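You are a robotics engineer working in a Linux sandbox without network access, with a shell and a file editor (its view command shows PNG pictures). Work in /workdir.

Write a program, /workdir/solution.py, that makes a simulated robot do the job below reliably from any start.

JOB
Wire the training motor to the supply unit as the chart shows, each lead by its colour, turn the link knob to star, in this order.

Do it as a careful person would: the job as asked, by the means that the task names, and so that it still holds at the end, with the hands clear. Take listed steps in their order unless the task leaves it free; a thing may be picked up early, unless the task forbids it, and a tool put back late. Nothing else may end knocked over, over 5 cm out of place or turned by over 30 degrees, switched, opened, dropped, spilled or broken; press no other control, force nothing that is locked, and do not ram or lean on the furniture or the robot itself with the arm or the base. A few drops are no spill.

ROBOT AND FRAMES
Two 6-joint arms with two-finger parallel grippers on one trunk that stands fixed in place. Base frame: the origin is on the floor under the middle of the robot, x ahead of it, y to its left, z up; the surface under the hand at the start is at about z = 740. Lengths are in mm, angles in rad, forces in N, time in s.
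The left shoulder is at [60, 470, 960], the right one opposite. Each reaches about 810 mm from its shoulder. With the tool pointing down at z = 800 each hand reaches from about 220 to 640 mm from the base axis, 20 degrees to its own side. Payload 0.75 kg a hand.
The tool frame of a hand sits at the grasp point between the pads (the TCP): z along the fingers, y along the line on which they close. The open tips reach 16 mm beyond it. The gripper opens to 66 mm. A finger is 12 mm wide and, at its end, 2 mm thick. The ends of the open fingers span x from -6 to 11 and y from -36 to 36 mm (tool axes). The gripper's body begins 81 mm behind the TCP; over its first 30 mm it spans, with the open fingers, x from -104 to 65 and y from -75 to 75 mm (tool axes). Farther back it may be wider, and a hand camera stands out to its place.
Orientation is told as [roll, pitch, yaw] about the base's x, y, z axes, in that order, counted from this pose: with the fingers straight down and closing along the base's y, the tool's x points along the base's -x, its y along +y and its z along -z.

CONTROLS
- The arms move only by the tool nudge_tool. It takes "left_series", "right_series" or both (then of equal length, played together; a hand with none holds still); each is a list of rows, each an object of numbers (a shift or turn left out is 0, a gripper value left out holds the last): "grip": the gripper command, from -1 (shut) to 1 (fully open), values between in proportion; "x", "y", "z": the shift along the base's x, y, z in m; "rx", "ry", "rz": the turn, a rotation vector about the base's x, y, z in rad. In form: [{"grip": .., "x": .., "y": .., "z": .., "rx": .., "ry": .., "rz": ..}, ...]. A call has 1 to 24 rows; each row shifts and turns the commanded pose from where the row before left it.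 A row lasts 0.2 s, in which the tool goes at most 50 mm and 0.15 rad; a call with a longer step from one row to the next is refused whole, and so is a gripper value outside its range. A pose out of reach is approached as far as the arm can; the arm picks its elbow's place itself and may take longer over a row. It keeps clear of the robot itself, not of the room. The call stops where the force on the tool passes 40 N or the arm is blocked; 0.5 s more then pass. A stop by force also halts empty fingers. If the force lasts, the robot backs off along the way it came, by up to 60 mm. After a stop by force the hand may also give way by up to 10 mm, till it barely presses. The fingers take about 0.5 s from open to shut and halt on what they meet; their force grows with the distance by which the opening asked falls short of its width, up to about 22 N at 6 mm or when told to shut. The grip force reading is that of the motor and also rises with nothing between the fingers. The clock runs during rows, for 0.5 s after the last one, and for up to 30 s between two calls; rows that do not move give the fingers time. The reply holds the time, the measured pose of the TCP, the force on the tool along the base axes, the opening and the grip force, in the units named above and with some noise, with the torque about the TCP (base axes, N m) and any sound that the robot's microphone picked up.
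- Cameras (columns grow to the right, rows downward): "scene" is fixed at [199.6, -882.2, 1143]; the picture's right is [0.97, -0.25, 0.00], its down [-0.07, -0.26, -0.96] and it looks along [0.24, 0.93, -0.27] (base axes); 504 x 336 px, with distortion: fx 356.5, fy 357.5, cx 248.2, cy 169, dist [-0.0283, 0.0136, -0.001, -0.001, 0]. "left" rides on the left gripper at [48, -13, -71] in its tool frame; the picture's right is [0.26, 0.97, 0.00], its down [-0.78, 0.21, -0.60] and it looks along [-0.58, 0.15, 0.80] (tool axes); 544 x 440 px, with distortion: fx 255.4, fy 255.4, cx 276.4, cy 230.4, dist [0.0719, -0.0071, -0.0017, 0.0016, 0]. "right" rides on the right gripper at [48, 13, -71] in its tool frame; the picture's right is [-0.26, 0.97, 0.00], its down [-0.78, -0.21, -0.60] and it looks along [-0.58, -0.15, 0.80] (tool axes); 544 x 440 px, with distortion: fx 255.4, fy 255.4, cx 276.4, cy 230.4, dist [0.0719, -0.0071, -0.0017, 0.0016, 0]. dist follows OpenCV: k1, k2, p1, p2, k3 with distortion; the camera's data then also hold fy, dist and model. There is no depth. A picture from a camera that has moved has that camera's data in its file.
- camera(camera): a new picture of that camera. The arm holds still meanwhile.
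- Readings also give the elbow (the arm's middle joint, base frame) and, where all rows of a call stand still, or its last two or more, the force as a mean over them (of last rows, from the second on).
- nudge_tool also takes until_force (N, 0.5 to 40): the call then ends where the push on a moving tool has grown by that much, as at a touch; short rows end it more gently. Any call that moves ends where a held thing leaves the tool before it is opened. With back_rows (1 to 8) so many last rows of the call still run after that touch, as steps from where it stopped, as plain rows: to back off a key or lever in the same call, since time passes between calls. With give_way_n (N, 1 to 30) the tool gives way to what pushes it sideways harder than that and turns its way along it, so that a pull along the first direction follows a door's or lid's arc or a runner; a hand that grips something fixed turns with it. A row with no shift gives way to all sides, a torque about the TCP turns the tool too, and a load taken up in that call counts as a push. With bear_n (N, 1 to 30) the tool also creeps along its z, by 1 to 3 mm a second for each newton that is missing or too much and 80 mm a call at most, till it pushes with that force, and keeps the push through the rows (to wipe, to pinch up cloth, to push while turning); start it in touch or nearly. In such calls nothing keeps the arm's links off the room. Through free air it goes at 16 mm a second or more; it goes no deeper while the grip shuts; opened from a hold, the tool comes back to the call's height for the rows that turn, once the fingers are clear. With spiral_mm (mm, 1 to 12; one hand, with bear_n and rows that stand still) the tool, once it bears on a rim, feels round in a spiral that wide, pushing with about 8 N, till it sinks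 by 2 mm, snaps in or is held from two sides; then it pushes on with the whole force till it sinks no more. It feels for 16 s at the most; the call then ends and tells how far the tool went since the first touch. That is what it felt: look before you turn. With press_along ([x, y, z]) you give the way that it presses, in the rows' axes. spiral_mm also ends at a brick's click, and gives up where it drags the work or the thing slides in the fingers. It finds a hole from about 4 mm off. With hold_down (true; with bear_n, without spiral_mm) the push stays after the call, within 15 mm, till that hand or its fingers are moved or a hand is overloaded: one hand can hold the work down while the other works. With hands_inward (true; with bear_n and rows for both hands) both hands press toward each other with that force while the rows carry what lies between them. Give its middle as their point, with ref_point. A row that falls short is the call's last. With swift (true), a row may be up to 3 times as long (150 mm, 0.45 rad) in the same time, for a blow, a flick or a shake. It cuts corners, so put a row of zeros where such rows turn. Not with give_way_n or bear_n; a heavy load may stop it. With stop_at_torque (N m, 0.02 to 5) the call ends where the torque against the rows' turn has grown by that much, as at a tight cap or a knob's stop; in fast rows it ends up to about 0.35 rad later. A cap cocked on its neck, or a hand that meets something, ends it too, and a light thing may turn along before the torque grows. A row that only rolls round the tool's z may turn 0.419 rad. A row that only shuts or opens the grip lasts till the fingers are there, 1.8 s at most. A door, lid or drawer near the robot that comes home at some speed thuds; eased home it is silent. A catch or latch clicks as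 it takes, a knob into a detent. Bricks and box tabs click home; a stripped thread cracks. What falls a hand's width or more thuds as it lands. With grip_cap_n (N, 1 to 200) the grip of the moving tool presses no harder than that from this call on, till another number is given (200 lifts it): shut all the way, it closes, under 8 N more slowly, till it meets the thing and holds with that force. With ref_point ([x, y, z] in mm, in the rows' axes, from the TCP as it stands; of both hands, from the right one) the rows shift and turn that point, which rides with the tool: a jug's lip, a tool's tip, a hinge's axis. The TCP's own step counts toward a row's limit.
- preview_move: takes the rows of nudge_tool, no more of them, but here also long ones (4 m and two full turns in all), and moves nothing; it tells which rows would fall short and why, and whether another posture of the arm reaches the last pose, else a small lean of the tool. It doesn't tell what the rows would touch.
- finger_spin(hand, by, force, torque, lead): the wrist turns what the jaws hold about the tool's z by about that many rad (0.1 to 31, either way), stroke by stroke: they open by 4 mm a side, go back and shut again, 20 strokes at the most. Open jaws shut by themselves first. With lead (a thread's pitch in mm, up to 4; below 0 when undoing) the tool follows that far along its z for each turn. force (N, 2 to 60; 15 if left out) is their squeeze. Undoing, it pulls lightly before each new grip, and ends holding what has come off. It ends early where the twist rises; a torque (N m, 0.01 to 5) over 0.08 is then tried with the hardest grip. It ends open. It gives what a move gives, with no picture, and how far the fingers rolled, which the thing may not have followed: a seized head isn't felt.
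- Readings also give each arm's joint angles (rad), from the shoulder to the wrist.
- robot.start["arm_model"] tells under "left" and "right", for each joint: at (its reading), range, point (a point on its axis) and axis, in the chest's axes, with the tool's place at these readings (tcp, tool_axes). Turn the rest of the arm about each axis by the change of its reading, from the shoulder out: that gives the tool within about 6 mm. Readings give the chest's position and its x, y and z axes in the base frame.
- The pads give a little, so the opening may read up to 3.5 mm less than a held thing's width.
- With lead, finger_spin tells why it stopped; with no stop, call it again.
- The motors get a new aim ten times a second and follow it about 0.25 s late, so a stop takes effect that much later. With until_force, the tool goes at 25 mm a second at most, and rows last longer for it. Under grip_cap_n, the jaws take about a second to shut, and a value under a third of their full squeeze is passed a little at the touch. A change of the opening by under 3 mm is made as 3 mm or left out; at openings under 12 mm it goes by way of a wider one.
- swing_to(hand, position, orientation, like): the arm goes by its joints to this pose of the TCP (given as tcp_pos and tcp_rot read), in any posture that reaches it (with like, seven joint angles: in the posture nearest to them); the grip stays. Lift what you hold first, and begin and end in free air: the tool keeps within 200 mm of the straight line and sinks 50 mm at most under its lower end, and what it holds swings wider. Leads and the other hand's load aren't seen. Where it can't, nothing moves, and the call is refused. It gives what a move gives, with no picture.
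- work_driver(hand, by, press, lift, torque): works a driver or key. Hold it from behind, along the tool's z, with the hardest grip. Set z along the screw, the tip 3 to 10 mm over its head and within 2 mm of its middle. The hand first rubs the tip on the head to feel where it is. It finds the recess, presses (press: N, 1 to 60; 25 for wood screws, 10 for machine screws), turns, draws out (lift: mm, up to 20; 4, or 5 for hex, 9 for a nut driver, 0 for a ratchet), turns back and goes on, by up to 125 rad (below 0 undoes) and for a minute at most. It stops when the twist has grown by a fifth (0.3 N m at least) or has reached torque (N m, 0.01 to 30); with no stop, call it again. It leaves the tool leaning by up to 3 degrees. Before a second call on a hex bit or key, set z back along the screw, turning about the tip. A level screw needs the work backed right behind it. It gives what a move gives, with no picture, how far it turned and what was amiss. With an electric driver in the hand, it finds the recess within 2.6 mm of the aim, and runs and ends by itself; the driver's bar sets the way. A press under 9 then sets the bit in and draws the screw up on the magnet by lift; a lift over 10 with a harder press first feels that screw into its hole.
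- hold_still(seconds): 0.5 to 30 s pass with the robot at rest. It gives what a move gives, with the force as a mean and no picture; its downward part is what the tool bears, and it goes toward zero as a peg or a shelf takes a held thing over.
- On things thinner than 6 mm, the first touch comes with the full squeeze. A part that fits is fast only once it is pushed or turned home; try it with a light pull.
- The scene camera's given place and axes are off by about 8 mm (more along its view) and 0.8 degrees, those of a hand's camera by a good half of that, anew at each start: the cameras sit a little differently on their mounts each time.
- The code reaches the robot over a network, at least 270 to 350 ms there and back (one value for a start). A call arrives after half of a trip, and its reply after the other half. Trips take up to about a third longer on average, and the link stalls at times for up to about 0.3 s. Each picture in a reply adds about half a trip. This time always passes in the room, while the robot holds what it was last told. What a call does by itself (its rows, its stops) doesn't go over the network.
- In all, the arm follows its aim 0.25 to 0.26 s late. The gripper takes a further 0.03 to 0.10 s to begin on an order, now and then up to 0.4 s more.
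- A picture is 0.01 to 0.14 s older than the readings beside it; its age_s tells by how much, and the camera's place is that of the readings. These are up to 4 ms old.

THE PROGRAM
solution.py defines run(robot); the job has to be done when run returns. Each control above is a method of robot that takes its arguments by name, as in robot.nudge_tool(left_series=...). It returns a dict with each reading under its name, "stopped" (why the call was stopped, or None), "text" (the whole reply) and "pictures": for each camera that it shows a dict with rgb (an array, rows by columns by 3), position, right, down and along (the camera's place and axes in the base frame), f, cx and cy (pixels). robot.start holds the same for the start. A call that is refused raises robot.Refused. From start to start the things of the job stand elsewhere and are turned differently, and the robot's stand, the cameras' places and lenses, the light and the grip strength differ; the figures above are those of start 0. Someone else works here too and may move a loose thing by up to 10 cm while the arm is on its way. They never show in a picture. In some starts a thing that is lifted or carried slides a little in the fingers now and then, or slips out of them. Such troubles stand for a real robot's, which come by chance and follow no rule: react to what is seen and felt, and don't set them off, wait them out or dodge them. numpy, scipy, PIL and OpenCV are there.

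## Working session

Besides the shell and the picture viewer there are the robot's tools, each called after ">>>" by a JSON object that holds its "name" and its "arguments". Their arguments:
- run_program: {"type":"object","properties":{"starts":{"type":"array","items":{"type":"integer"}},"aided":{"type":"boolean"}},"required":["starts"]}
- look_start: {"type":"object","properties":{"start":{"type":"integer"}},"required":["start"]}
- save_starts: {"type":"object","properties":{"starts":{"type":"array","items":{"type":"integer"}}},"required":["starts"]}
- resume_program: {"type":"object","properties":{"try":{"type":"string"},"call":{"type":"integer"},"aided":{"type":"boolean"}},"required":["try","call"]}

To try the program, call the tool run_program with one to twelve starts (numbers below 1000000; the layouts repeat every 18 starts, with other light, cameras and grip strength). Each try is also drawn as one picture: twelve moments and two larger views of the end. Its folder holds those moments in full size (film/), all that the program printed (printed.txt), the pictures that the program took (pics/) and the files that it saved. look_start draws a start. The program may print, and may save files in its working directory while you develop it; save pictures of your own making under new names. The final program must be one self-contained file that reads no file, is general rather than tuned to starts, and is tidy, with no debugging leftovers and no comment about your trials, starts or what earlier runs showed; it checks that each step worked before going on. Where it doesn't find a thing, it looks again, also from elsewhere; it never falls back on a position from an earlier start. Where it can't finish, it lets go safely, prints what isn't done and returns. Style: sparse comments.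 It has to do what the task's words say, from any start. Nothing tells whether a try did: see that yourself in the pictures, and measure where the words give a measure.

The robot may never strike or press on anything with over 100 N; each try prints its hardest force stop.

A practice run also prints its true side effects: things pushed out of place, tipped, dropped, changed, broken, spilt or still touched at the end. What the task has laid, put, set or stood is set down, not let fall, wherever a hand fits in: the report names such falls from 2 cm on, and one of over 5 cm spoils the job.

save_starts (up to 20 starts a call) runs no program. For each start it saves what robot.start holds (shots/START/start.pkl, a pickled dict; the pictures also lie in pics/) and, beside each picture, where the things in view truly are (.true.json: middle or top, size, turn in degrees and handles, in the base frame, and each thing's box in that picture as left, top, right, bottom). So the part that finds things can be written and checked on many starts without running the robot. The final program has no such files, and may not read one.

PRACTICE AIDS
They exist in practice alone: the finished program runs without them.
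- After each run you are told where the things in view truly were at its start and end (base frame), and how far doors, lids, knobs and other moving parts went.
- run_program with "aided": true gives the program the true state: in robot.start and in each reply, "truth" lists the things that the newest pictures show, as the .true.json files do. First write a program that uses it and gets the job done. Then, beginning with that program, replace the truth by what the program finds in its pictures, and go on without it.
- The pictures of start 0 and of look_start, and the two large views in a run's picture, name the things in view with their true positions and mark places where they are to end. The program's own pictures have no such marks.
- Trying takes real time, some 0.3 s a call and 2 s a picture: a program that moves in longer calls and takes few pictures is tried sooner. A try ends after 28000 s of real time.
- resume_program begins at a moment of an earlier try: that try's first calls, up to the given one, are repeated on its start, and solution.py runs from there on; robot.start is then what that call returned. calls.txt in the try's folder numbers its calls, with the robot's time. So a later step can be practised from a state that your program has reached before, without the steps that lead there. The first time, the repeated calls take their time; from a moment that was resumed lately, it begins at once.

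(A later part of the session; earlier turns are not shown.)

```bash
cd /workdir && sed -n 420,670p src/g_job.py
```

```text
        for _ in range(3):
            depth = self.pin_place(arm, name)[0]
            if depth > -6:
                arm.move(arm.pose[0] - (depth + 12) * self.units[name].axes[:, 0], R, step=8)
        return self.pin_place(arm, name)[0] < 0

    def insert(self, arm, name):
        colour, way = arm.held.colour, self.units[name].axes[:, 0]
        self.snapped.discard((name, colour))
        for attempt in range(4):
            R = self.aim_pin(arm, name, attempt > 0)
            arm.heard = ""
            self.push_home(arm, name, R)
            if self.on_rim(arm, name) and attempt != 2:
                note("MISSED")  #D
                self.probe(arm, name, R)
            elif self.on_rim(arm, name):
                arm.feel_round(way)
                note("felt", *self.pin_place(arm, name), pose_truth(arm, colour, self.socket(name, colour)), arm.reply["stopped"])  #D
                if self.pin_is_in(arm, name, 4.5):
                    self.push_home(arm, name, R)
            if "snap" not in arm.heard and self.pin_is_in(arm, name, 7):
                with contextlib.suppress(Trouble):
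                    self.check_hold(arm)
            if arm.held is None:
                raise Trouble(f"the {colour} plug has slipped out")
            if "snap" in arm.heard or self.pin_is_in(arm, name, 7):
                return self.leave_plug(arm, name)
            note("MISSED again", *self.pin_place(arm, name))  #D
            self.draw_back(arm, name, R)
        raise Trouble(f"the {colour} plug does not go into the {name}'s socket")

    def leave_plug(self, arm, name):
        """Lets go of a plug in its socket and sees how it sits there."""
        colour, way = arm.held.colour, self.units[name].axes[:, 0]
        left = unit(np.cross(np.cross(way, arm.pose[1] @ arm.held.axes[:, 1]), way))
        self.seated[name, colour] = Plug(colour, self.socket(name, colour) - HALF_BODY * way,
                                         np.column_stack([way, left, np.cross(way, left)]))
        snapped = "snap" in arm.heard
        self.let_go(arm)
        self.standing_out.pop((name, colour), None)
        note("SEATED" if snapped else "NOSNAP", name, colour, pose_truth(arm, colour, self.socket(name, colour)))  #D
        if snapped:
            self.snapped.add((name, colour))
            self.tries[colour], self.failures[colour] = 0, []
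        else:
            self.inspect(arm, name, [colour])

    def inspect(self, arm, name, colours):
        """Looks down on plugs in their sockets, and notes those that stand out of them or are gone."""
        box, views = self.units[name], []
        for colour in colours:
            home, seen = self.seated[name, colour], None
            for twist in (None, 0, 0.5 * arm.side, -0.5 * arm.side):
                if twist is not None:
                    views.append(self.look_down(arm, home.place, box.yaw + twist, 165))
                    keep("seat " + colour, views[-1], seated={k: (p.place, p.axes) for k, p in self.seated.items()})  #D
                near = [v for v in views if v.shows(home.at(BODY)).all()
                        and abs((v.place - home.place) @ box.axes[:, 1]) < 110]
                if near:
                    seen = fit_plug(home, near[-2:], (8, 1, 1, 0.1, 0.03, 0.03), self.solids(but=home), STANDING_OUT)
                    gap = (home.place - seen.place) @ box.axes[:, 0]
                    note("inspect", name, colour, twist, seen.score, (seen.place - home.place) @ box.axes, pose_truth(arm, colour, home.place))  #D
                    if seen.score > 0.55 and (gap < LOOSE_GAP or twist is not None):
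                        break
            if seen is None or seen.score <= 0.55:
                self.unseat((name, colour))
            elif gap >= (0.4 if any(hand.tugged for hand in self.arms) else LOOSE_GAP):
                self.standing_out[name, colour] = gap

    def reseat(self, name, colour):
        """Grips a plug that may not be home and pushes it in; if that does not do, it is taken out and put in anew."""
        key = name, colour
        home, gap = self.seated.pop(key), self.standing_out.get(key, 0.0)
        hands = sorted(self.hands_for(name, colour), key=lambda hand: abs(hand[0].chain.points[1, 1] - home.place[1]))
        arm, pitch = hands[self.pushed_again[key] // 2 % len(hands)]
        held = Grasp(pitch=pitch).hold(colour)
        R = self.socket_pose(arm, name, colour, held)[1]
        p = home.at([-gap, 0, 0]) - R @ held.place
        self.seated[key], self.taken_from = home, self.open_place(name)
        self.pushed_again[key] += 1
        note("RESEAT", name, colour, gap, arm.hand)  #D
        arm.grip(22)
        self.travel(arm, p - 24 * R[:, 2], R)
        for back in (12, 5, 0):
            arm.move(p - back * R[:, 2], R)
        arm.grip(0)
        arm.held, arm.heard, doubtful = held, "", self.doubtful(key)
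        if 10.5 < arm.opening < 18:
            self.push_home(arm, name, R, 30 if doubtful else 18)
            if doubtful and "snap" not in arm.heard and self.draw_back(arm, name, R):
                note("PULLED OUT", pose_truth(arm, colour, home.place))  #D
                self.unseat(key)
                return self.insert(arm, name)
        self.leave_plug(arm, name)

    def unseat(self, key):
        del self.seated[key]
        self.standing_out.pop(key, None)

    def inward(self, name):
        """On which side of a unit the other one stands: 1 for its left."""
        return np.sign(np.mean([box.middle[1] for box in self.units.values()]) - self.units[name].middle[1])

    def unit_for(self, plug):
        twins = [p.place[1] for p in self.loose if p.colour == plug.colour and p is not plug]
        between = np.mean([box.middle[1] for box in self.units.values()])
        names = sorted(self.open_sockets(plug.colour), key=self.inward)
        return names[0] if plug.place[1] > (twins + [between])[0] else names[-1]

    def covers(self, plug, other):
        """Whether the other plug comes to lie under this one or its cord once it is in its socket."""
        name = self.unit_for(plug)
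        ahead, aside, _ = (other.place - self.socket(name, plug.colour)) @ self.units[name].axes
        span = 120 if len(self.open_sockets(plug.colour)) == 2 else 330
        return other is not plug and (-105 < ahead < 10 and abs(aside) < 65
                                      or -180 < ahead < 10 and -25 < aside * self.inward(name) < span)

    def next_task(self):
        """The plug to take next, and whether it is only to be moved out of another's way."""
        def burden(plug):
            return len(plug.under & {p.colour for p in self.loose})

        def cost(plug):
            name = self.unit_for(plug)
            outward = -self.inward(name) * self.socket(name, plug.colour)[1]
            covered = sum(1 + burden(other) for other in self.loose if self.covers(plug, other))
            # A plug that has just been handled for the first time lies on top.
            tried = abs(self.tries[plug.colour] - 1)
            idle = not self.arms[name == "motor"].busy
            return 0.01 * outward + 25 * idle + 7 * tried + 20 * covered + 22 * burden(plug)

        plug = min(self.loose, key=cost)
        in_the_way = [p for p in self.loose
                      if self.covers(plug, p) and (self.unit_for(p), p.colour) not in self.moved_aside]
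        return (sorted(in_the_way, key=burden) + [plug])[0], bool(in_the_way)

    def choose_grasp(self, arm, plug, pitch, bench_map):
        """A grasp fit for the socket, or a surer one that only shifts the plug: cost, target, grasp, arm, fitness."""
        options = [(*self.plan_grasp(arm, plug, bench_map, body_grasps(plug, pitch) if pitch else []), arm, True)]
        if options[0][0] > 5.5:
            grasps = [*body_grasps(plug), *cord_grasps(stretches_behind(plug, bench_map), bench_map)]
            options += [(*self.plan_grasp(other, plug, bench_map, grasps), other, False) for other in self.arms]
        return min(options, key=lambda option: option[0] + 2 * (option[3] is not arm))

    def connect(self, plug, aside):
        """Puts the plug into its socket, or else moves it to where it can be taken better."""
        name = self.unit_for(plug)
        state(self)  #D
        hands = self.hands_for(name, plug.colour)
        if not hands:
            raise Trouble(f"the {name}'s socket for the {plug.colour} lead is out of reach")
        within = [arm for arm in self.arms if np.linalg.norm((plug.place - arm.chain.points[1])[:2]) < 700]
        arm, pitch = ([hand for hand in hands if hand[0] in within] or hands)[0]
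        if arm not in within:
            arm, pitch = self.arms[int(plug.place[1] < 0)], None
        note("TASK", plug.colour, name, arm.hand, pitch and np.degrees(pitch), plug.place, "ASIDE" * aside)  #D
        above, bench_map = self.find_again(arm, plug)
        newly = bench_map.lying_over(plug) - plug.under
        plug.under |= newly
        if newly and self.next_task()[0] is not plug:
            note("DEFER", plug.under)  #D
            return
        if aside:
            self.moved_aside.add((name, plug.colour))
        else:
            self.tries[plug.colour] += 1
        cost, target, grasp, arm, fit = self.choose_grasp(arm, plug, None if aside else pitch, bench_map)
        if cost > 11 and self.rake(plug):
            return
        if grasp is None:
            raise Trouble(f"the {plug.colour} plug cannot be grasped where it lies")
        self.failures[plug.colour].append((plug.place, target is plug, target.at(grasp.spot), grasp.roll))
        goal, self.taken_from = self.open_place(name), target.place
        if target is plug:
            self.pick_up(arm, plug, grasp, above, fit)
        else:
            self.pinch_cord(arm, target, grasp)
            self.take_up(plug)
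            goal = goal + np.linalg.norm(target.place - plug.place) * unit(goal - plug.place)
        if fit:
            self.insert(arm, name)
        else:
            self.put_down(arm, goal)

    def recover(self):
        """Leaves the hands empty and free."""
        for arm in self.arms:
            with contextlib.suppress(Trouble):
                arm.ease()
            if arm.opening < 2:
                arm.held = None
            for goal in (self.taken_from, arm.pose[0]):
                if arm.held:
                    with contextlib.suppress(Trouble):
                        self.put_down(arm, goal)
            if arm.held:
                with contextlib.suppress(Trouble):
                    self.let_go(arm)

    def doubtful(self, key):
        return key not in self.snapped or self.standing_out.get(key, 0) >= LOOSE_GAP

    def to_push_again(self):
        return [key for key in self.seated
                if self.pushed_again[key] < (4 if self.doubtful(key) else key in self.standing_out)]

    def unfinished(self):
        """The sockets whose plugs are not home."""
        return [key for key in itertools.product(RINGS, COLOURS)
                if key not in self.seated or self.standing_out.get(key, 0) >= LOOSE_GAP]

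    def wire(self):
        """Goes on till all ten plugs are seen to be home; returns whether they are."""
        scans, counted, stale = collections.Counter(), 10, False
        for _ in range(70):
            try:
                if self.to_push_again():
                    self.reseat(*self.to_push_again()[0])
                elif len(self.seated) == 10:
                    self.standing_out = {}
                    for name in sorted(RINGS, key=lambda name: not self.arms[name == "motor"].busy):
                        self.inspect(self.arms[name == "motor"], name,
                                     sorted(COLOURS, key=lambda c: abs(self.wiring[c][name] - 2.1)))
                    if len(self.seated) == 10 and not self.to_push_again():
                        return not self.unfinished()
                elif not self.loose and scans[len(self.seated)] >= 7:
                    break
                elif (not self.loose or self.count() < counted
                      or stale and not self.arms[self.unit_for(self.next_task()[0]) == "motor"].busy):
                    scans[len(self.seated)] += 1
                    bench_map = self.scan()
                    counted, stale, missing = self.count(), False, list(filter(self.open_sockets, COLOURS))
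                    if not self.loose:
                        self.draw_out(missing[scans[len(self.seated)] % len(missing)], bench_map)
                else:
                    stale = True
                    self.connect(*self.next_task())
            except FAILURES as failure:
                print(f"Trying anew: {failure}.")
                note("TROUBLE", repr(failure))  #D
                self.recover()
        return False
```

```bash
cd /workdir && cat src/f_site.py
```

```text
# The bench: what stands and lies where, and how the hands get about on it.

# Poses for the left hand, mirrored for the right: x, y, z, roll, pitch, yaw.
BENCH_VIEWS = [(320, 380, 1000, 0.0, 0.1, 0.0), (450, 350, 1000, 0.0, 0.05, 0.2), (470, 170, 990, -0.2, 0.05, -0.1),
               (380, 100, 1000, -0.15, -0.1, 0.0), (300, 120, 1000, 0.0, 0.1, 0.2)]
UNIT_VIEWS = [(400, 40, 930, -0.4, 0.1, 1.1), (400, 80, 885, -0.45, -0.3, 0.0), (330, 60, 890, -0.2, -0.55, -0.3),
              (330, 200, 890, 0.1, -0.55, -0.2), (380, 320, 885, 0.2, -0.35, -0.6), (410, 350, 950, 0.0, -0.35, -1.2)]
SPARE_VIEWS = [(360, 260, 1050, 0.0, -0.45, -0.2), (360, 120, 1060, -0.2, -0.4, 0.2), (300, 30, 960, -0.3, -0.45, 0.0),
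               (340, 300, 940, 0.2, -0.5, 0.2)]
REST, PARK = (300, 430, 1020, 0.0, 0.0, 0.0), (300, 200, 1100, 0.0, 0.0, 0.0)
FINGERTIP = np.array([2.25, 0.0, 16.0])
SIGHT = unit([-0.24, 0.0, 0.97])


def leaning(arm, p, angle):
    """A turn that leans the hand back toward its shoulder."""
    return turn(angle * unit(np.cross(UP, arm.chain.points[1] - p)))


class Site:
    def __init__(self, robot):
        self.arms = [Arm(robot, hand) for hand in HANDS]
        self.units, self.wiring, self.loose, self.seated, self.not_there = {}, None, [], {}, []
        self.slope = np.array([0.0, 0.0, BENCH])

    def bench(self, p):
        return self.slope @ [p[0], p[1], 1]

    def solids(self, margin=0.0, but=None):
        solids = [box.solid(margin) for box in self.units.values()]
        if "motor" in self.units:
            box = self.units["motor"]
            solids += [Solid(box.middle + box.axes @ centre, box.axes, size) for centre, size in
                       (([55, 0, 43], [40, 40, 22]), ([145, 0, 8], [110, 150, 112]))]
        return solids + [plug.solid() for plug in self.seated.values() if plug is not but]

    def clearance(self, p, R, opening, solids, held=None):
        shape = hand_shape(round(opening))
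        if held is not None:
            shape = np.vstack([shape, held.at(BODY), held.at(PIN[-12:])])
        points = p + shape @ R.T
        return min([s.distance(points).min() for s in solids if s.distance(p) < 220], default=99.0)

    def travel(self, arm, p, R):
        """Up, across and down, by the lowest way that is clear."""
        for other in self.arms:
            if other is not arm and other.busy:
                self.rest(other)
        arm.busy = True
        solids, held, (p0, R0) = self.solids(), arm.held, arm.pose
        ends = [(p0, R0), (np.asarray(p, float), R)]
        room = min(6.0, *(self.clearance(a, b, arm.opening, solids, held) - 1 for a, b in ends))
        short = bool(np.linalg.norm(p - p0) < 40 and np.linalg.norm(turn_between(R0, R)) < 0.3)
        for height in (0,) * short + (90, 125, 160, 210):
            tops = [(arm.pulled_in(np.r_[a[:2], max(a[2], self.bench(a) + height)], b), b) for a, b in ends]
            rise = arm.line([tops[0]], 45, slow=False) if np.linalg.norm(tops[0][0] - p0) > 2 else []
            across = arm.sweep((rise or [arm.q])[-1], arm.posture(*tops[1])) if height else []
            path = rise + across + arm.line([ends[1]], 30, start=(rise + across or [arm.q])[-1])
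            if all(self.clearance(*arm.chain.true_pose(q), arm.opening, solids, held) > room for q in path):
                if arm.follow(path):
                    arm.tugged = True
                    raise Trouble(f"the {arm.hand} hand met something on its way")
                return
        raise Trouble(f"the {arm.hand} hand has no clear way")

    def visit(self, arm, pose):
        x, y, z, roll, pitch, yaw = pose
        self.travel(arm, np.array([x, y * arm.side, z], float), attitude(roll * arm.side, pitch, yaw * arm.side))

    def rest(self, arm, pose=REST):
        self.visit(arm, pose)
        arm.busy = False

    def look_around(self, arm, poses):
        views = []
        for pose in poses:
            self.visit(arm, pose)
            arm.grip(FULL_OPENING)
            views.append(arm.look())
            keep("survey", views[-1])  #D
        return views

    def look_down(self, arm, target, yaw, distance=210.0, pitch=0.0):
        """A picture with the target in the part that the fingers leave free."""
        options = itertools.product(np.radians(np.arange(0, 41, 5)), 0.6 * np.arange(4, -5, -1))
        for lean, twist in sorted(options, key=lambda option: option[0] + 0.15 * option[1] ** 2):
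            R = leaning(arm, target, lean) @ attitude(0, pitch, yaw + twist)
            p = target - R @ (arm.chain.mount[0] + distance * SIGHT)
            if arm.reaches(p, R) and self.clearance(p, R, FULL_OPENING, self.solids()) > 8:
                self.travel(arm, p, R)
                arm.grip(FULL_OPENING)
                return arm.look()
        raise Trouble(f"the {arm.hand} hand cannot look at {np.round(target)}")

    def survey(self):
        """Calibrates the arms, and finds the units, the wiring and the plugs."""
        chains = [arm.chain for arm in self.arms]
        for arm in self.arms:
            self.rest(arm)
        views = [v for arm in self.arms for v in self.look_around(arm, BENCH_VIEWS + UNIT_VIEWS)]
        for attempt in range(2):
            support, marks = calibrate(chains, views)
            note("support", support)  #D
            for chain in chains:
                chain.tint = mat_tint([v for v in views if v.chain is chain])
            colour_maps.cache_clear()
            self.units = find_units(views)
            if len(self.units) == 2:
                plane = chart_plane(self.units["supply"], marks)
                self.wiring = plane and read_chart(chart_picture(plane, self.units, views))
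            borne = [sum(n >= 15 for n, v in zip(support, views) if v.chain is chain) for chain in chains]
            note("units", list(self.units), self.wiring, borne)  #D
            if self.wiring and min(borne) >= 4 or attempt:
                break
            views += [v for arm in self.arms for v in self.look_around(arm, SPARE_VIEWS)]
        if not self.wiring:
            raise Trouble("the chart cannot be read" if len(self.units) == 2 else "the units were not found")
        tracks = ring_tracks(self.units, views)
        for box in self.units.values():
            fit_unit(box, views, tracks)
        self.slope[2] = np.mean([box.middle[2] for box in self.units.values()]) - SOCKET_HEIGHT
        for arm, name in zip(self.arms[::-1], ("motor", "supply")):
            views += self.look_at_sockets(arm, self.units[name])
        tracks = ring_tracks(self.units, views)
        calibrate(chains, views, [t for t in tracks.values() if len(t) > 2])
        for box in self.units.values():
            fit_unit(box, views, tracks)
            note(box.name, box.middle, np.degrees(box.yaw), [len(tracks[box.name, k]) for k in range(5)])  #D
        LOG["err"] = {a.hand: a.chain.error.copy() for a in self.arms}  #D
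        self.find_loose(views)
        points = [p.place - HALF_WIDTH * UP for p in self.loose]
        points = np.array(points + [s - SOCKET_HEIGHT * UP for box in self.units.values() for s in box.sockets[::2]])
        terms = np.c_[points[:, :2], np.ones(len(points))]
        self.slope = least_squares(lambda x: np.r_[terms @ x - points[:, 2], 100 * x[:2]], self.slope, loss="cauchy").x
        note("bench", self.slope * [1e3, 1e3, 1], terms @ self.slope - points[:, 2])  #D

    def look_at_sockets(self, arm, box):
        views = []
        for socket in box.sockets[::2]:
            for lean in np.radians(np.arange(0, 36, 5)):
                R = leaning(arm, socket, lean) @ attitude(0, -0.3, box.yaw)
                p = socket + box.axes @ [-75, 0, 25]
                if arm.reaches(p, R) and self.clearance(p, R, arm.opening, self.solids()) > 15:
                    self.travel(arm, p, R)
                    views.append(arm.look())
                    keep("sockets", views[-1])  #D
                    break
        return views

    def fit_lying(self, plug, views, spread=ON_BENCH, search=LYING):
        """A plug's pose on the bench or on what lies there."""
        def worth(seen):
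            return seen.score - 0.08 * max(0, self.bench(seen.place) + HALF_WIDTH - 2 - seen.place[2])

        # A grey plug's sides may take on the mat's colour, so that only its top stands out.
        bodies = (BODY, TOP) if plug.colour == "grey" else (BODY,)
        return max((fit_plug(plug, views, spread, self.solids(), search, body) for body in bodies), key=worth)

    def plugs_in(self, views, bench_map, colour, expected=None):
        """The plugs of a colour on a map whose outlines the best of the pictures bear out."""
        found = []
        for guess in bench_map.plugs(colour)[:6] + ([Plug(colour, expected.place, expected.axes)] if expected else []):
            guess.place[2] = self.bench(guess.place) + HALF_WIDTH
            near = [v for v in views if v.shows(guess.at(BODY)).all() and unit(v.place - guess.place)[2] > 0.6]
            near = sorted(near, key=lambda v: np.linalg.norm(v.place - guess.place))[:3]
            if near:
                plug = self.fit_lying(guess, near)
                if back_to_front(plug, near[0]):
                    note("FLIP", colour, plug.place, plug.score)  #D
                    plug = self.fit_lying(plug.moved([0, 0, 0, 0, 0, np.pi]), near)
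                LOG["cands"].append((len(LOG["calls"]), colour, plug.place, guess.score, plug.score, len(near)))  #D
                new = all(np.linalg.norm(plug.place - p.place) > 22 for p in found)
                if new and plug.score > (0.62 if guess.score else 0.9):
                    doubt = sum(0.3 for p in self.not_there
                                if p.colour == colour and np.linalg.norm(p.place - plug.place) < 20)
                    doubt += 0.4 * (1 - bench_map.value(bench_map.on_mat, plug.at(BODY)).mean())
                    found.append(Plug(colour, plug.place, plug.axes, plug.score + 0.5 * guess.score - doubt))
        return sorted(found, key=lambda p: -p.score)

    def find_loose(self, views, before=()):
        """Notes the likeliest plugs; one that was seen before and is missing now is taken to lie where it did."""
        bench_map, self.loose = BenchMap(views, self.solids(4), (190, -560), (640, 560), self.bench([400, 0]) + 7.5), []
        for colour in filter(self.open_sockets, COLOURS):
            wired = [p.place for p in self.seated.values() if p.colour == colour]
            found = [p for p in self.plugs_in(views, bench_map, colour)
                     if p.score > 0.8 and all(np.linalg.norm(p.place - end) < LEAD_LENGTH for end in wired)]
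            found += [Plug(colour, old.place, old.axes, 0.9) for old in before if old.colour == colour
                      and all(p.score < 0.9 or np.linalg.norm(p.place - old.place) > 150 for p in found)]
            self.loose += sorted(found, key=lambda p: -p.score)[:len(self.open_sockets(colour))]
        note("loose", *[f"{p.colour}{p.place[:2].astype(int)}{p.score:.2f}" for p in self.loose])  #D
        return bench_map

    def scan(self):
        """Finds the loose plugs anew, with more pictures while some are in doubt; returns the map."""
        views, before = [], self.loose
        for poses in (BENCH_VIEWS, UNIT_VIEWS[1:5], SPARE_VIEWS):
            views += [v for arm in sorted(self.arms, key=lambda arm: not arm.busy)
                      for v in self.look_around(arm, poses)]
            bench_map = self.find_loose(views, before)
            if self.count() == 10 and all(plug.score > 0.95 for plug in self.loose):
                break
        return bench_map

    def count(self):
        return len(self.loose) + len(self.seated)

    def open_sockets(self, colour):
        return [name for name in RINGS if (name, colour) not in self.seated]
```

```bash
cd /workdir && cat src/c_arm.py src/h_knob.py
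```

```text
# Motion: true poses are turned into joint aims that allow for each joint's friction.

PLAY = np.radians([0.25, 0.72, 0.45, 0.15, 0.12, 0.15])
SAG = np.radians([0.0, -0.5, -1.0, 0.0, 0.2, 0.0])
STIFFNESS = np.array([90.0, 170.0, 200.0, 45.0, 130.0, 30.0])
FULL_OPENING = 66.0
REACH = 588.0
TRUNK_FRONT, TRUNK_TOP, SHOULDER_FRONT = 186.0, 852.0, 140.0
LONGEST_LEAD = 88.0


def edge_points(corners):
    """Points along the edges of a solid that is given by its cross-sections, four corners each."""
    rings = np.reshape(corners, (-1, 4, 3))[:, [0, 1, 3, 2]]
    edges = [(a, b) for ring in rings for a, b in zip(ring, np.roll(ring, 1, 0))]
    edges += [(a, b) for low, high in zip(rings, rings[1:]) for a, b in zip(low, high)]
    return np.vstack([np.linspace(a, b, int(np.linalg.norm(b - a) / 7) + 2) for a, b in edges])


@functools.lru_cache
def hand_shape(opening):
    """Points on the fingers, their rail, the camera and the gripper's housing, in the tool's axes."""
    blocks = (((-105, -78), (-38, 22), (-75, 75)), ((-95, -66), (36, 66), (-30, 30)),
              ((-135, -83), (-110, -38), (-40, 40)))
    parts = [finger_corners(opening, side) for side in (1, -1)]
    parts += [[(x, y, z) for z, x, y in itertools.product(*block)] for block in blocks]
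    return np.vstack([edge_points(part) for part in parts])


class Trouble(Exception):
    """A step that did not work."""


# A fit to a poor picture may fail with one of the last three.
FAILURES = (Trouble, ValueError, IndexError, cv2.error)


class Arm:
    def __init__(self, robot, hand):
        self.robot, self.hand, self.side = robot, hand, 1 if hand == "left" else -1
        self.chain = Chain(robot.start, hand)
        self.play, self.aim, self.asked = np.zeros(6), None, None
        self.busy, self.tugged, self.held, self.heard = False, False, None, ""
        self.read(robot.start)

    def read(self, reply):
        joints = np.array(reply[self.hand + "_joint angles"])[JOINTS]
        p, _, points, axes = self.chain.links(joints)
        J = np.cross(axes, p - points).T
        self.q = joints + J.T @ np.linalg.solve(J @ J.T + 4e4 * np.eye(3), reply[self.hand + "_tcp_pos"] - p)
        self.force = np.array(reply[self.hand + "_contact_force"], float)  #D
        self.opening = reply[self.hand + "_gripper_width"]
        self.heard += str(reply.get("heard", ""))
        self.reply = reply  #D

    @property
    def pose(self):
        return self.chain.true_pose(self.q)

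    def stretch(self, p, R):
        """The distance from the shoulder to the wrist at this pose."""
        chain = self.chain
        return np.linalg.norm(p - R[:, 2] * np.linalg.norm(chain.tcp - chain.points[4]) - chain.points[1])

    def pulled_in(self, p, R):
        """The place moved toward the shoulder as far as it takes to reach it."""
        for _ in range(40):
            if self.stretch(p, R) > REACH + 2:
                p = p + 2 * unit((self.chain.points[1] - p) * [1, 1, 0])
        return p

    def joints_for(self, p, R, near):
        q = self.chain.solve(p, R, near + self.chain.error[:6]) if self.stretch(p, R) < REACH + 12 else None
        if q is None or np.min((q - self.chain.error[:6] - self.chain.limits.T) * [[1], [-1]]) < 0.02:
            raise Trouble(f"the {self.hand} arm cannot reach {np.round(p)}")
        return q - self.chain.error[:6]

    def posture(self, p, R):
        """The joints for a pose anywhere in reach, with the elbow up."""
        offset = p - self.chain.points[1]
        near = np.array([-self.side * np.arctan2(offset[1], offset[0]), 0.3, 1.2, 0, 1.5, 0])
        near[5] = np.angle(np.exp(1j * turn_between(self.chain.pose(near)[1], R) @ self.chain.links(near)[3][5]))
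        return self.joints_for(p, R, near)

    def reaches(self, p, R, roll=2.85):
        """Whether the arm takes this pose with its wrist bent, within that roll, and clear of the robot's body."""
        try:
            q = self.posture(p, R)
        except Trouble:
            return False
        place, axes = self.chain.pose(q)
        x, _, z = (place + hand_shape(26) @ axes.T).T
        clear = np.all(x > np.where(z < TRUNK_TOP, TRUNK_FRONT, SHOULDER_FRONT))
        return clear and self.stretch(p, R) <= REACH and q[4] > 0.25 and abs(q[5]) < roll

    def nudge(self, rows, **options):
        try:
            reply = self.robot.nudge_tool(**{self.hand + "_series": rows}, **options)
        except self.robot.Refused as refusal:
            raise Trouble(f"the {self.hand} arm refused a move ({refusal})") from refusal
        self.read(reply)
        if reply["stopped"]:
            self.aim, self.play = None, -SAG
            note("STOP", reply["stopped"])  #D
        return reply["stopped"]

    def rows_for(self, aims):
        poses = [self.chain.pose(aim) for aim in aims]
        rows = []
        for (p0, R0), (p1, R1) in zip(poses, poses[1:]):
            shift, twist = p1 - p0, turn_between(R0, R1)
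            n = int(max(np.linalg.norm(shift) / 48, np.linalg.norm(twist) / 0.145)) + 1
            rows += [dict(zip(("x", "y", "z", "rx", "ry", "rz"), map(float, np.r_[shift / 1000, twist] / n)))] * n
        return rows

    def follow(self, path):
        """Runs through a list of joint positions; returns why it stopped, or None."""
        last, play = self.q, self.play
        aims = [last + SAG + play]
        for q in path:
            play = np.clip(play + 15 * (q - last), -PLAY, PLAY)
            aims.append(q + SAG + play)
            last = q
        rows, before = self.rows_for(aims), self.q
        for k in range(0, len(rows), 24):
            stopped = self.nudge(rows[k:k + 24])
            if stopped:
                return stopped
        slipped = (np.abs(self.q - before) > 0.003) & (np.abs(play) == PLAY)
        self.play = np.where(slipped, play + (last - self.q) / 2, np.clip(play + last - self.q, -PLAY, PLAY))
        return None

    def line(self, poses, step=35.0, start=None, slow=True):
        """Joint positions along straight lines through the poses, slowing toward the end."""
        path, q = [], self.q if start is None else start
        p0, R0 = self.chain.true_pose(q)
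        for k, (p1, R1) in enumerate(poses):
            twist = turn_between(R0, R1)
            n = int(max(np.linalg.norm(p1 - p0) / step, np.linalg.norm(twist) / 0.13)) + 1
            shares = np.arange(1, n + 1) / n
            if slow and k == len(poses) - 1:
                shares = np.r_[shares[:-1], 1 - np.array([0.45, 0.15, 0]) / n]
            for s in shares:
                q = self.joints_for(p0 + s * (p1 - p0), turn(s * twist) @ R0, q)
                path.append(q)
            p0, R0 = p1, R1
        return path

    def sweep(self, start, goal):
        """Joint positions that take the tool straight between two postures and turn it as the joints allow."""
        (p0, R0), (p1, R1) = self.chain.true_pose(start), self.chain.true_pose(goal)
        n = int(max(np.linalg.norm(p1 - p0) / 44, np.abs(goal - start).max() / 0.13,
                    np.linalg.norm(turn_between(R0, R1)) / 0.13)) + 1
        path = []
        for share in np.arange(1, n + 1) / n:
            q = start + share * (goal - start)
            p, R = p0 + share * (p1 - p0), self.chain.true_pose(q)[1]
            with contextlib.suppress(Trouble):
                q = self.joints_for(p, R, q)
            path.append(q)
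        return path

    def push(self, point, way, force, R):
        """Slides a point of the tool on with this force and attitude; each joint is aimed ahead by its softness."""
        start = self.q + SAG + self.play if self.aim is None else self.aim
        p = self.pose[0] + self.pose[1] @ point - R @ point
        q = self.joints_for(p + 0.7 * way, R, self.q)
        idle = q + SAG + np.clip(3 * (self.joints_for(p + 5 * way, R, q) - q), -PLAY, PLAY)
        p, R, points, axes = self.chain.links(q + self.chain.error[:6])
        full = idle + np.cross(axes, p + R @ point - points) @ force / 1000 / STIFFNESS
        lead = np.linalg.norm(self.chain.pose(full)[0] - self.chain.pose(self.q)[0])
        # An aim that leads too far is not kept between calls, so such a push is a pulse.
        self.aim = full if lead < LONGEST_LEAD else idle + (full - idle) * 0.85 * LONGEST_LEAD / lead
        pulse = [] if lead < LONGEST_LEAD else [full, full, self.aim]
        return self.nudge(self.rows_for([*np.linspace(start, full, 4), *pulse]))

    def ease(self):
        if self.aim is not None:
            start, self.aim, self.play = self.aim, None, np.zeros(6)
            self.nudge(self.rows_for(np.linspace(start, self.q + SAG, 4)))

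    def feel_round(self, way):
        self.ease()
        self.nudge([{"x": 0.0}] * 2, press_along=list(map(float, way)), bear_n=9, spiral_mm=5)

    def move(self, p, R, via=(), step=35.0):
        return self.follow(self.line([*via, (np.asarray(p, float), R)], step))

    def grip(self, opening):
        if opening != self.asked:
            self.nudge([{"grip": float(np.clip(2 * opening / FULL_OPENING - 1, -1, 1))}])
            self.asked = opening

    def look(self):
        reply = self.robot.camera(camera=self.hand)
        self.heard += str(reply.get("heard", ""))
        return View(reply["pictures"][self.hand], self.chain, self.q, self.opening)


# The link knob on top of the motor's unit: a bar on a dome, with a white stripe toward its tip.

KNOB, STAR = np.array([51.5, 0.0, 32.0]), -np.pi / 4
KNOB_PARTS = [(round_part((0, 14.5), (6, 13.5), (11, 7))[:, ::-1], 1),
              (lattice((-16, 16.5), (-4.6, 4.6), (3, 22)), 1),
              (lattice((6.5, 16), (-1.2, 1.2), (22,)), -3)]


def find_knob(view, box):
    """The knob's pivot and the heading of its stripe."""
    pivot, grey = box.middle + box.axes @ KNOB, view.rgb.astype(np.float32).mean(2)
    panel = np.median(view.sample(grey, pivot + lattice((-25, -20, 0), (-30, 30), (0,)) @ box.axes.T))
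    corner = np.clip(np.round(view.project(pivot + 11 * UP)).astype(int) - 75, 0, None)
    dark = (ramp(grey / panel, 0.8, 0.45) - 0.5) * ~view.fingers(2)
    dark = dark[corner[1]:corner[1] + 150, corner[0]:corner[0] + 150]
    if min(dark.shape) < 100:
        raise Trouble("the knob is not in the picture")
    dark = cv2.resize(dark.astype(np.float32), None, fx=2, fy=2)

    def painted(x):
        mask = np.zeros(dark.shape, np.float32)
        for part, value in KNOB_PARTS:
            pixels = 2 * (view.project(pivot + [x[0], x[1], 0] + part @ turn(x[2] / 12 * UP).T) - corner) + 0.5
            cv2.fillConvexPoly(mask, cv2.convexHull(np.round(8 * pixels).astype(np.int32)), value, shift=3)
        return mask

    def best(options):
        return max(options, key=lambda x: np.sum(painted(x) * dark))

    x = best(lattice((-2, 0, 2), (-2, 0, 2), 12 * (box.yaw + np.radians(np.arange(-180, 180, 9)))))
    for step in (1, 1, 1, 0.5, 0.5, 0.25, 0.25):
        x = best(x + step * lattice(*[(0, -1, 1)] * 3))
    mask = painted(x)
    note("knob", x[:2], np.degrees(x[2] / 12), dark[mask > 0].mean(), dark[mask < 0].mean())  #D
    if dark[mask > 0].mean() < 0.2 or dark[mask < 0].mean() > 0.1:
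        raise Trouble("the knob is not plain to see")
    return pivot + [x[0], x[1], 0], x[2] / 12


def twist_bar(site, arm, pivot, start, end):
    """Pinches the knob's bar and turns it from one heading to the other."""
    for lean in np.radians(np.arange(0, 46, 2)):
        down, poses = leaning(arm, pivot, lean) @ -UP, []
        for angle in np.linspace(start, end, 7):
            across = unit(np.cross([np.cos(angle), np.sin(angle), 0], down))
            R = np.column_stack([np.cross(across, down), across, down])
            poses.append((pivot + 14.5 * UP - R @ FINGERTIP, R))
        if all(arm.reaches(p, R) for p, R in poses):
            break
    p, R = poses[0]
    arm.grip(22)
    site.travel(arm, p - 26 * down, R)
    try:
        for back in (12, 5, 0):
            arm.move(p - back * down, R)
        arm.grip(0)
        note("  pinch", np.degrees(lean), arm.pose[0] - p, arm.opening, arm.force)  #D
        if 6 < arm.opening < 14:
            arm.move(*poses[-1], via=poses[1:-1])
        note("  turned", arm.pose[0] - poses[-1][0], arm.opening, arm.force, arm.reply[arm.hand + "_moment"], arm.heard, [t["now"] for t in arm.reply.get("truth", []) if "now" in t])  #D
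    finally:
        site.let_go(arm)


def turn_knob(site):
    """Turns the knob till its stripe is seen to point at star; returns whether it does."""
    box = site.units["motor"]
    top = box.middle + box.axes @ KNOB + 22 * UP
    arm, goal = min(site.arms, key=lambda arm: np.linalg.norm(arm.chain.points[1] - top)), box.yaw + STAR
    for attempt in range(7):
        try:
            view = site.look_down(arm, top, box.yaw + (0, 0.3, -0.3)[attempt % 3], 150)
            keep("knob", view)  #D
            pivot, pointing = find_knob(view, box)
            if abs(pointing - goal) < np.radians(7):
                return True
            if attempt < 6:
                twist_bar(site, arm, pivot, pointing, goal + np.sign(goal - pointing) * np.radians(3 + 2 * attempt))
        except FAILURES as failure:
            print(f"Trying anew: {failure}.")
    return False


def run(robot):
    job, starred = Job(robot), False
    try:
        job.survey()
        starred = job.wire() and turn_knob(job)
    except FAILURES as failure:
        print(f"Stopped: {failure}.")
    job.recover()
    for arm in sorted(job.arms, key=lambda arm: not arm.busy):
        try:
            job.rest(arm, PARK)
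        except Trouble as trouble:
            print(f"The {arm.hand} hand is not parked: {trouble}.")
    for name, colour in job.unfinished():
        print(f"Not done: the {colour} lead is not home in the {name}'s socket.")
    print("Done: the motor is wired and the knob is at star." if starred else "Not done: the knob is not at star.")
```

```bash
cd /workdir && cat src/e_plug.py; cat p1.py; cat mkexp.py
```

```text
# Plugs. A plug's own axes: along its pin, to the left, up; its place is the middle of its body.

HALF_BODY, HALF_WIDTH, PIN_TIP, TAIL_END, LEAD_LENGTH = 16.0, 6.5, 32.0, 28.0, 550.0
BODY = np.array([corner * (np.array([HALF_BODY, HALF_WIDTH, HALF_WIDTH]) - 1.1 * (1 - axis))
                 for corner in itertools.product((-1, 1), repeat=3) for axis in np.eye(3)])
TOP = BODY[BODY[:, 2] > 6]


def round_part(*sections):
    angles = np.arange(12) * np.pi / 6
    return np.array([[x, r * np.cos(a), r * np.sin(a)] for x, r in sections for a in angles])


TAIL = round_part((-HALF_BODY, 4.4), (-TAIL_END, 2.5))
CORD = round_part((-TAIL_END, 2.5), (-TAIL_END - 10, 4.0))
PIN = round_part((HALF_BODY, 2.0), (PIN_TIP - 1.4, 2.0), (PIN_TIP, 0.9))


def changes(x=(0,), y=(0,), z=(0,), pitch=(0,), yaw=(0,)):
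    return lattice(x, y, z, (0,), pitch, yaw)


LYING = changes(np.arange(-4, 4.1), np.arange(-2, 2.1), (-2, 0, 2, 5), (-0.12, 0, 0.12), (-0.1, 0, 0.1))
ON_BENCH = (3, 3, 2.5, 0.03, 0.06, 0.15)
STANDING_OUT = changes(x=np.arange(-13, 3.1, 0.5), y=(-1.5, 0, 1.5))
SLIPPED = changes(x=np.arange(-7, 7.1, 0.7), z=np.arange(-7, 4.1), pitch=np.arange(-0.36, 0.37, 0.04))


class Plug:
    def __init__(self, colour, place, axes, score=0.0):
        self.colour, self.place, self.axes, self.score = colour, np.array(place, float), axes, score
        self.under = set()

    def at(self, local):
        return self.place + np.asarray(local, float) @ self.axes.T

    def moved(self, change):
        """Shifted and turned in its own axes."""
        return Plug(self.colour, self.at(change[:3]), self.axes @ turn(change[3:]), self.score)

    def solid(self):
        return Solid(self.at([-2, 0, 0]), self.axes, [2 * HALF_BODY + 12, 2 * HALF_WIDTH, 2 * HALF_WIDTH])


class BenchMap:
    """The colours on a patch of the bench, seen from above."""
    CELL, STEP = 1.25, 5.0

    def __init__(self, views, solids, low, high, height):
        self.low, self.height = np.array(low, float), height
        x, y = np.meshgrid(*(np.arange(a, b, self.CELL) for a, b in zip(low, high)), indexing="ij")
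        grid, names = np.dstack([x, y, np.full_like(x, height)]), COLOURS + ("mat",)
        total, weight = np.zeros(x.shape + (len(names),), np.float32), np.zeros(x.shape, np.float32)
        for view, rows in itertools.product(views, [slice(k, k + 60) for k in range(0, len(x), 60)]):
            points = grid[rows]
            distance = np.linalg.norm(view.place - points, axis=2)
            steep = (view.place[2] - height) / distance
            shown = view.shows(points) & (steep > 0.5) & (distance < 520)
            for solid in solids:
                shown[shown] = ~solid.hides(view, points[shown])
            if shown.any():
                seen = view.sample(np.dstack([colour_maps(view)[c] for c in names + ("burnt",)]), points)
                worth = shown * steep ** 4 * (300 / distance) ** 2 * (1 - 0.7 * seen[..., -1])
                total[rows] += worth[..., None] * seen[..., :-1]
                weight[rows] += worth
        self.known = (weight > 0).astype(np.float32)
        self.maps = dict(zip(names, (total / np.maximum(weight, 1e-6)[..., None]).transpose(2, 0, 1)))
        bare = cv2.morphologyEx(np.uint8((self.maps["mat"] > 0.5) | (weight == 0)), cv2.MORPH_OPEN, np.ones((6, 6)))
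        patches = ndimage.label(cv2.morphologyEx(bare, cv2.MORPH_CLOSE, np.ones((25, 25))))[0]
        self.on_mat = np.float32(patches == 1 + np.argmax(np.bincount(patches.ravel(), self.known.ravel(), 2)[1:]))

    def value(self, image, points):
        cells = (np.asarray(points)[..., :2] - self.low) / self.CELL
        return ndimage.map_coordinates(image, np.moveaxis(cells, -1, 0), order=1, mode="nearest")

    def plugs(self, colour):
        """Whatever looks like a plug of this colour, the best first."""
        own = self.maps[colour]
        # Glare turns a black plug's flat top grey, but not its round tail.
        top = own + 0.9 * self.maps["grey"] * (colour == "black")
        core, known = (cv2.GaussianBlur(a, (0, 0), 3.5 / self.CELL) for a in (top, self.known))
        core = core / np.maximum(known, 0.7) * (ndimage.maximum_filter(own, 51) > 0.5)
        around = cv2.blur(self.maps["mat"], (45, 45)) / np.maximum(cv2.blur(self.known, (45, 45)), 0.05)
        peaks = np.argwhere((core == ndimage.maximum_filter(core, 9)) & (core > 0.55) & (around > 0.3))
        parts = [lattice(x, y) for x, y in (
            (np.linspace(-14, 14, 8), (-4.5, -1.5, 1.5, 4.5)), (np.linspace(-14, 14, 8), (-12, 12)),
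            (np.linspace(-38, -20, 6), (0,)), ((-30, -26, -22, 22, 26, 30), (-7.5, 7.5)), ((40, 43, 46), (-3, 0, 3)),
            ((24, 28), (0,)))]
        weights = (1, -0.6, 0.35, -0.4, -0.3, 0 if colour == "grey" else -0.15)
        yaws = np.arange(72) * np.pi / 36
        frames = turn(yaws[:, None] * UP)
        shifts = lattice(np.arange(-8, 8.1, 2), (-1.5, 0, 1.5))
        found = []
        for peak in sorted(peaks, key=lambda k: -core[tuple(k)])[:90]:
            centre = self.low + peak * self.CELL
            spots = [centre + np.einsum("aij,spj->aspi", frames[:, :2, :2], shifts[:, None] + part) for part in parts]
            score = sum(w * self.value(image, at).mean(2)
                        for w, image, at in zip(weights, [top, top] + 4 * [own], spots))
            a, s = np.unravel_index(score.argmax(), score.shape)
            plug = Plug(colour, np.r_[centre + frames[a, :2, :2] @ shifts[s], self.height - 1], frames[a], score.max())
            if plug.score > 0.5:
                plug.score *= (0.5 + 0.5 * self.cord(plug)) * self.tail_matches(plug) * (1 - 0.7 * self.stripe(plug))
                plug.score *= 0.55 + 0.45 * self.value(self.on_mat, plug.at(BODY)).mean()
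                found.append(plug)
        best = []
        for plug in sorted(found, key=lambda p: -p.score):
            if plug.score > 0.45 and all(np.linalg.norm(plug.place - p.place) > 22 for p in best):
                best.append(plug)
        return best

    def stripe(self, plug):
        """How plainly its colour runs straight on past both ends, as that of a line on the bench does, from 0 to 1."""
        angle = np.linspace(-0.1, 0.1, 9)[:, None, None]
        line = np.r_[-75:-37:4, 38:76:4][:, None] * np.dstack([np.cos(angle), np.sin(angle), 0 * angle])
        left, middle, right = (self.value(self.maps[plug.colour], plug.at(line + [0, y, 0])) for y in (-9, 0, 9))
        return float(ramp(np.percentile(middle - np.maximum(left, right), 15, axis=-1).max(), 0.1, 0.35))

    def tail_matches(self, plug):
        """Tells black from grey by the tail, from 0 to 1."""
        spots = plug.at([[x, y, 0] for x in np.arange(-34, -18, 2) for y in (-1, 1)])
        blacker = np.mean(self.value(self.maps["black"] - self.maps["grey"], spots))
        return float(ramp({"black": blacker, "grey": -blacker}.get(plug.colour, 1), -0.2, 0.1))

    def cord(self, plug):
        """How plainly a thin cord of its colour runs over the mat from the plug's tail, from 0 to 1."""
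        run = np.arange(0, 45, 3.0)
        start, first, second = lattice(np.linspace(-0.3, 0.3, 7), *[np.linspace(-0.04, 0.04, 9)] * 2).T
        angle = start[:, None] + first[:, None] * np.minimum(run, 21) + second[:, None] * np.maximum(run - 21, 0)
        along = np.dstack([-np.cos(angle), np.sin(angle), 0 * angle]) @ plug.axes.T
        line, aside = plug.at([-TAIL_END, 0, 0]) + 3 * np.cumsum(along, 1), 7 * np.cross(UP, along)
        own, mat = self.maps[plug.colour], self.maps["mat"]
        beside = np.maximum(*(self.value(own, line + k * aside) for k in (1, -1)))
        on_mat = 0.3 + 0.7 * np.minimum(*(self.value(mat, line + k * aside) for k in (1, -1)))
        seen = self.value(self.known, line)
        plain = ramp(self.value(own, line) - beside, 0.1, 0.5) * on_mat
        return float(np.max((plain * seen + 0.5 * (1 - seen)).mean(1)))

    def follow_cord(self, plug, steps=24):
        """Places along the plug's cord, a step apart: x, y, the heading and how plain the cord is to see there."""
        own, bends = self.maps[plug.colour], np.linspace(-0.3, 0.3, 9)
        tracks, totals = np.array([[[*plug.at([-TAIL_END, 0, 0])[:2], heading(plug.axes) + np.pi, 0]]]), np.zeros(1)
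        for _ in range(steps):
            x, y, angle, _ = np.repeat(tracks[:, -1], len(bends), 0).T
            bend = np.tile(bends, len(tracks))
            along = np.column_stack([np.cos(angle + bend), np.sin(angle + bend)])
            spots, aside = np.column_stack([x, y]) + self.STEP * along, 7 * along[:, ::-1] * [-1, 1]
            plain = self.value(own, spots) - np.maximum(self.value(own, spots + aside), self.value(own, spots - aside))
            totals = np.repeat(totals, len(bends)) + plain - 2 * bend ** 2
            best = np.argsort(-totals)[:200]
            ends = np.column_stack([spots, angle + bend, plain])[best, None]
            tracks, totals = np.hstack([tracks[best // len(bends)], ends]), totals[best]
        return tracks[0]

    def foreign(self, colour):
        """The maps of the other colours; glare on black passes for grey, so that one is left out."""
        return {c: self.maps[c] for c in COLOURS if c != colour and (c, colour) != ("grey", "black")}

    def lying_over(self, plug):
        """The colours of the cords that cross over this plug or the start of its cord."""
        track = self.follow_cord(plug)
        track = track[:1 + max(np.flatnonzero(track[:, 3] > 0.4), default=0), :2]
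        path = np.vstack([plug.at([[x, 0, 0] for x in np.arange(12, -TAIL_END, -self.STEP)])[:, :2], track])
        line = np.linspace(path[:-1], path[1:], 4, endpoint=False, axis=1).reshape(-1, 2)
        own = self.value(self.maps[plug.colour], line)
        return {c for c, image in self.foreign(plug.colour).items()
                if np.sum(self.value(image, line) - own > 0.45) >= 2}

    def clear_cord(self, colour):
        """Places where a cord of this colour lies on the mat with nothing beside it, each with its heading."""
        spots = self.low + self.CELL * np.argwhere((self.maps[colour] > 0.55) & (self.on_mat > 0))[::3]
        angles = np.arange(18) * np.pi / 18
        frames = turn(angles[:, None] * UP)[:, :2, :2]
        middle, beside = (spots[:, None, None] + np.einsum("aij,pj->api", frames, lattice(np.arange(-16, 17, 4), y))
                          for y in ((0,), (-13, -8, 8, 13)))
        plain = self.value(self.maps[colour], middle).mean(2) + 2 * (self.value(self.maps["mat"], beside).mean(2) - 1)
        return [(spot, angles[row.argmax()]) for spot, row in zip(spots, plain) if row.max() > 0.45]


def back_to_front(plug, view):
    """Whether the end that is taken for the pin is as thick as a tail, and the other one is not."""
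    side, widths = unit(np.cross(plug.axes[:, 0], plug.place - view.place)), []
    body = Solid(plug.place, plug.axes, [2 * HALF_BODY, 2 * HALF_WIDTH + 1, 2 * HALF_WIDTH + 1])
    for end in (-1, 1):
        lines = plug.at([[[end * x, 0, 0]] for x in range(18, 23)]) + np.arange(-7, 7.1, 0.5)[:, None] * side
        lines = lines[view.shows(lines).all(1) & ~body.hides(view, lines).any(1)]
        if not len(lines):
            return False
        own = view.sample(colour_maps(view)[plug.colour], lines)
        own = np.maximum(own - np.minimum(own[:, :3].mean(1), own[:, -3:].mean(1))[:, None], 0)
        widths.append(np.median(0.5 * own.sum(1) / np.maximum(own.max(1), 0.3)))
    return widths[0] < 5 and widths[1] > 6


def outline(plug, view, body=BODY):
    """Points on the plug's visible edges, in its own axes, with their normals in the picture and their kind."""
    parts = {"body": body, "tail": TAIL, "pin": PIN, "cord": CORD}
    pixels = {name: view.project(plug.at(part)).astype(np.float32) for name, part in parts.items()}
    hulls = {name: cv2.convexHull(p, returnPoints=False)[:, 0] for name, p in pixels.items()}
    points, normals, kinds = [], [], []
    for name in ("body", "tail", "pin"):
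        others = [pixels[other][hulls[other]] for other in parts if other != name]
        for i, j in zip(hulls[name], np.roll(hulls[name], -1)):
            a, b = pixels[name][i], pixels[name][j]
            n = int(min(np.round(np.linalg.norm(b - a) / 2 + 0.2), 40))
            normal = unit([b[1] - a[1], a[0] - b[0] + 1e-9])
            normal *= np.sign(normal @ (a - pixels[name].mean(0)))
            for share in (np.arange(n) + 0.5) / n:
                if all(cv2.pointPolygonTest(o, tuple(map(float, a + share * (b - a))), True) < -1.5 for o in others):
                    points.append(parts[name][i] + share * (parts[name][j] - parts[name][i]))
                    normals.append(normal)
                    kinds.append(name)
    return np.array(points), np.array(normals), np.array(kinds)


class EdgeFinder:
    """How well the edges in a picture bear out a plug's outline."""
    OFFSETS = np.arange(-16, 16.01, 0.5)

    def __init__(self, view, colour, solids, body):
        self.view, self.solids, self.body, maps = view, solids, body, colour_maps(view)
        self.own = maps[colour] + {"black": 0.6 * maps["grey"], "grey": 0.4 * maps["black"]}.get(colour, 0)
        self.foreign = np.max([maps[c] for c in COLOURS if c != colour and {c, colour} != {"black", "grey"}], axis=0)
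        self.image = cv2.GaussianBlur(view.rgb.astype(np.float32), (0, 0), 0.6)
        self.free = np.pad(~view.fingers(3)[2:-2, 2:-2], 2).astype(np.float32)

    def profiles(self, plug):
        """Per outline point: edges across it (fitting ones, any), its slopes, whether it counts and is covered."""
        local, normals, kinds = outline(plug, self.view, self.body)
        points = plug.at(local)
        keep = self.view.sample(self.free, points) > 0.99
        for solid in self.solids:
            keep &= ~solid.hides(self.view, points)
        if keep.sum() < 8:
            return (np.zeros((0, len(self.OFFSETS))),) * 2 + (np.zeros((0, 6)), keep[:0], keep[:0])
        local, normals, kinds, pixels = local[keep], normals[keep], kinds[keep], self.view.project(points[keep])
        lines = (pixels[:, None] + self.OFFSETS[:, None] * normals[:, None]).astype(np.float32)
        image, own, foreign, free = (cv2.remap(a, lines[..., 0], lines[..., 1], cv2.INTER_LINEAR)
                                     for a in (self.image, self.own, self.foreign, self.free))
        covered = (foreign - own)[:, (self.OFFSETS < 0) & (self.OFFSETS > -3)].mean(1) > 0.3
        slope = np.linalg.norm(ndimage.gaussian_filter1d(image, 1.2, axis=1, order=1), axis=2) * (free > 0.99)
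        level = np.sqrt(image.mean((1, 2)))[:, None]
        own = np.pad(ndimage.uniform_filter1d(own, 4, axis=1), ((0, 0), (4, 4)), mode="edge")
        inner, outer, edge = own[:, :-8], own[:, 8:], slope / (slope + 0.9 * level + 1e-6)
        fitting = np.where(kinds[:, None] == "pin", 0.7 * (1 - 0.8 * outer),
                           0.1 + 0.2 * inner + 0.7 * ramp(inner - outer, 0, 0.7))
        moves = [self.view.project(plug.moved(d).at(local)) - pixels for d in 1e-3 * np.eye(6)]
        slopes = np.einsum("kni,ni->nk", moves, normals) / 1e-3
        return fitting * edge, edge * ramp(inner, 0.1, 0.5), slopes, kinds != "pin", covered


def fit_plug(plug, views, spread, solids=(), search=None, body=BODY):
    """The pose near the given one that fits the pictures; its score is the share of the outline that is borne out."""
    finders, start, change = [EdgeFinder(v, plug.colour, solids, body) for v in views], plug, np.zeros(6)
    offsets, prior = EdgeFinder.OFFSETS, np.diag(np.array(spread, float) ** -2)
    for window in (None,) * 2 * (search is not None) + (3.0, 2.0, 1.5, 1.2, 1.2):
        strength, plain, J, counts, covered = (np.concatenate(a) for a in zip(*(f.profiles(plug) for f in finders)))
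        if len(J) < 25:
            return Plug(plug.colour, start.place, start.axes)
        if window is None:
            index = np.clip(np.round(2 * ((search - change) @ J.T - offsets[0])).astype(int), 0, len(offsets) - 1)
            gain = ndimage.gaussian_filter1d(strength, 1.5, axis=1)[np.arange(len(J)), index].sum(1)
            change = search[np.argmax(gain - 0.25 * np.sum(search ** 2 * np.diag(prior), 1))]
        else:
            near = strength * np.exp(-0.5 * (offsets / window) ** 2)
            peak = offsets[near.argmax(1)]
            weight = (strength * (np.abs(offsets - peak[:, None]) <= 1.5)) ** 4
            miss, sure = weight @ offsets / (weight.sum(1) + 1e-12), near.max(1)
            weight = sure / (1 + (miss / (0.6 * window)) ** 2)
            change = change + np.linalg.solve((J.T * weight) @ J + prior, (J.T * weight) @ miss - prior @ change)
        plug = start.moved(change)
    borne = (plain[np.arange(len(J)), near.argmax(1)] > 0.2) & (np.abs(miss) < 1.5)
    plug.score = float(np.sum(borne & counts & ~covered) / max(np.sum(counts & ~covered), 0.7 * counts.sum(), 1))
    return plug
import re
def sub(path, old, new):
    s = open(path).read(); assert s.count(old) == 1, (path, old[:60], s.count(old)); open(path, 'w').write(s.replace(old, new))
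def between(path, first, nxt, new):
    s = open(path).read(); assert s.count(first) == 1, first; i = s.index(first); j = s.index(nxt, i + 1) if nxt else len(s)
    open(path, 'w').write(s[:i] + new + s[j:])
import sys,os
run,call=sys.argv[1:3]; pre=sys.argv[3] if len(sys.argv)>3 else 'pass'
open('exp_r.py','w').write(f'''
def run(robot):
    job = restore(robot, "{run}", {call}); {pre}
    note("WIRED", job.wire())
''')
os.system('python build.py exp_r.py')
```

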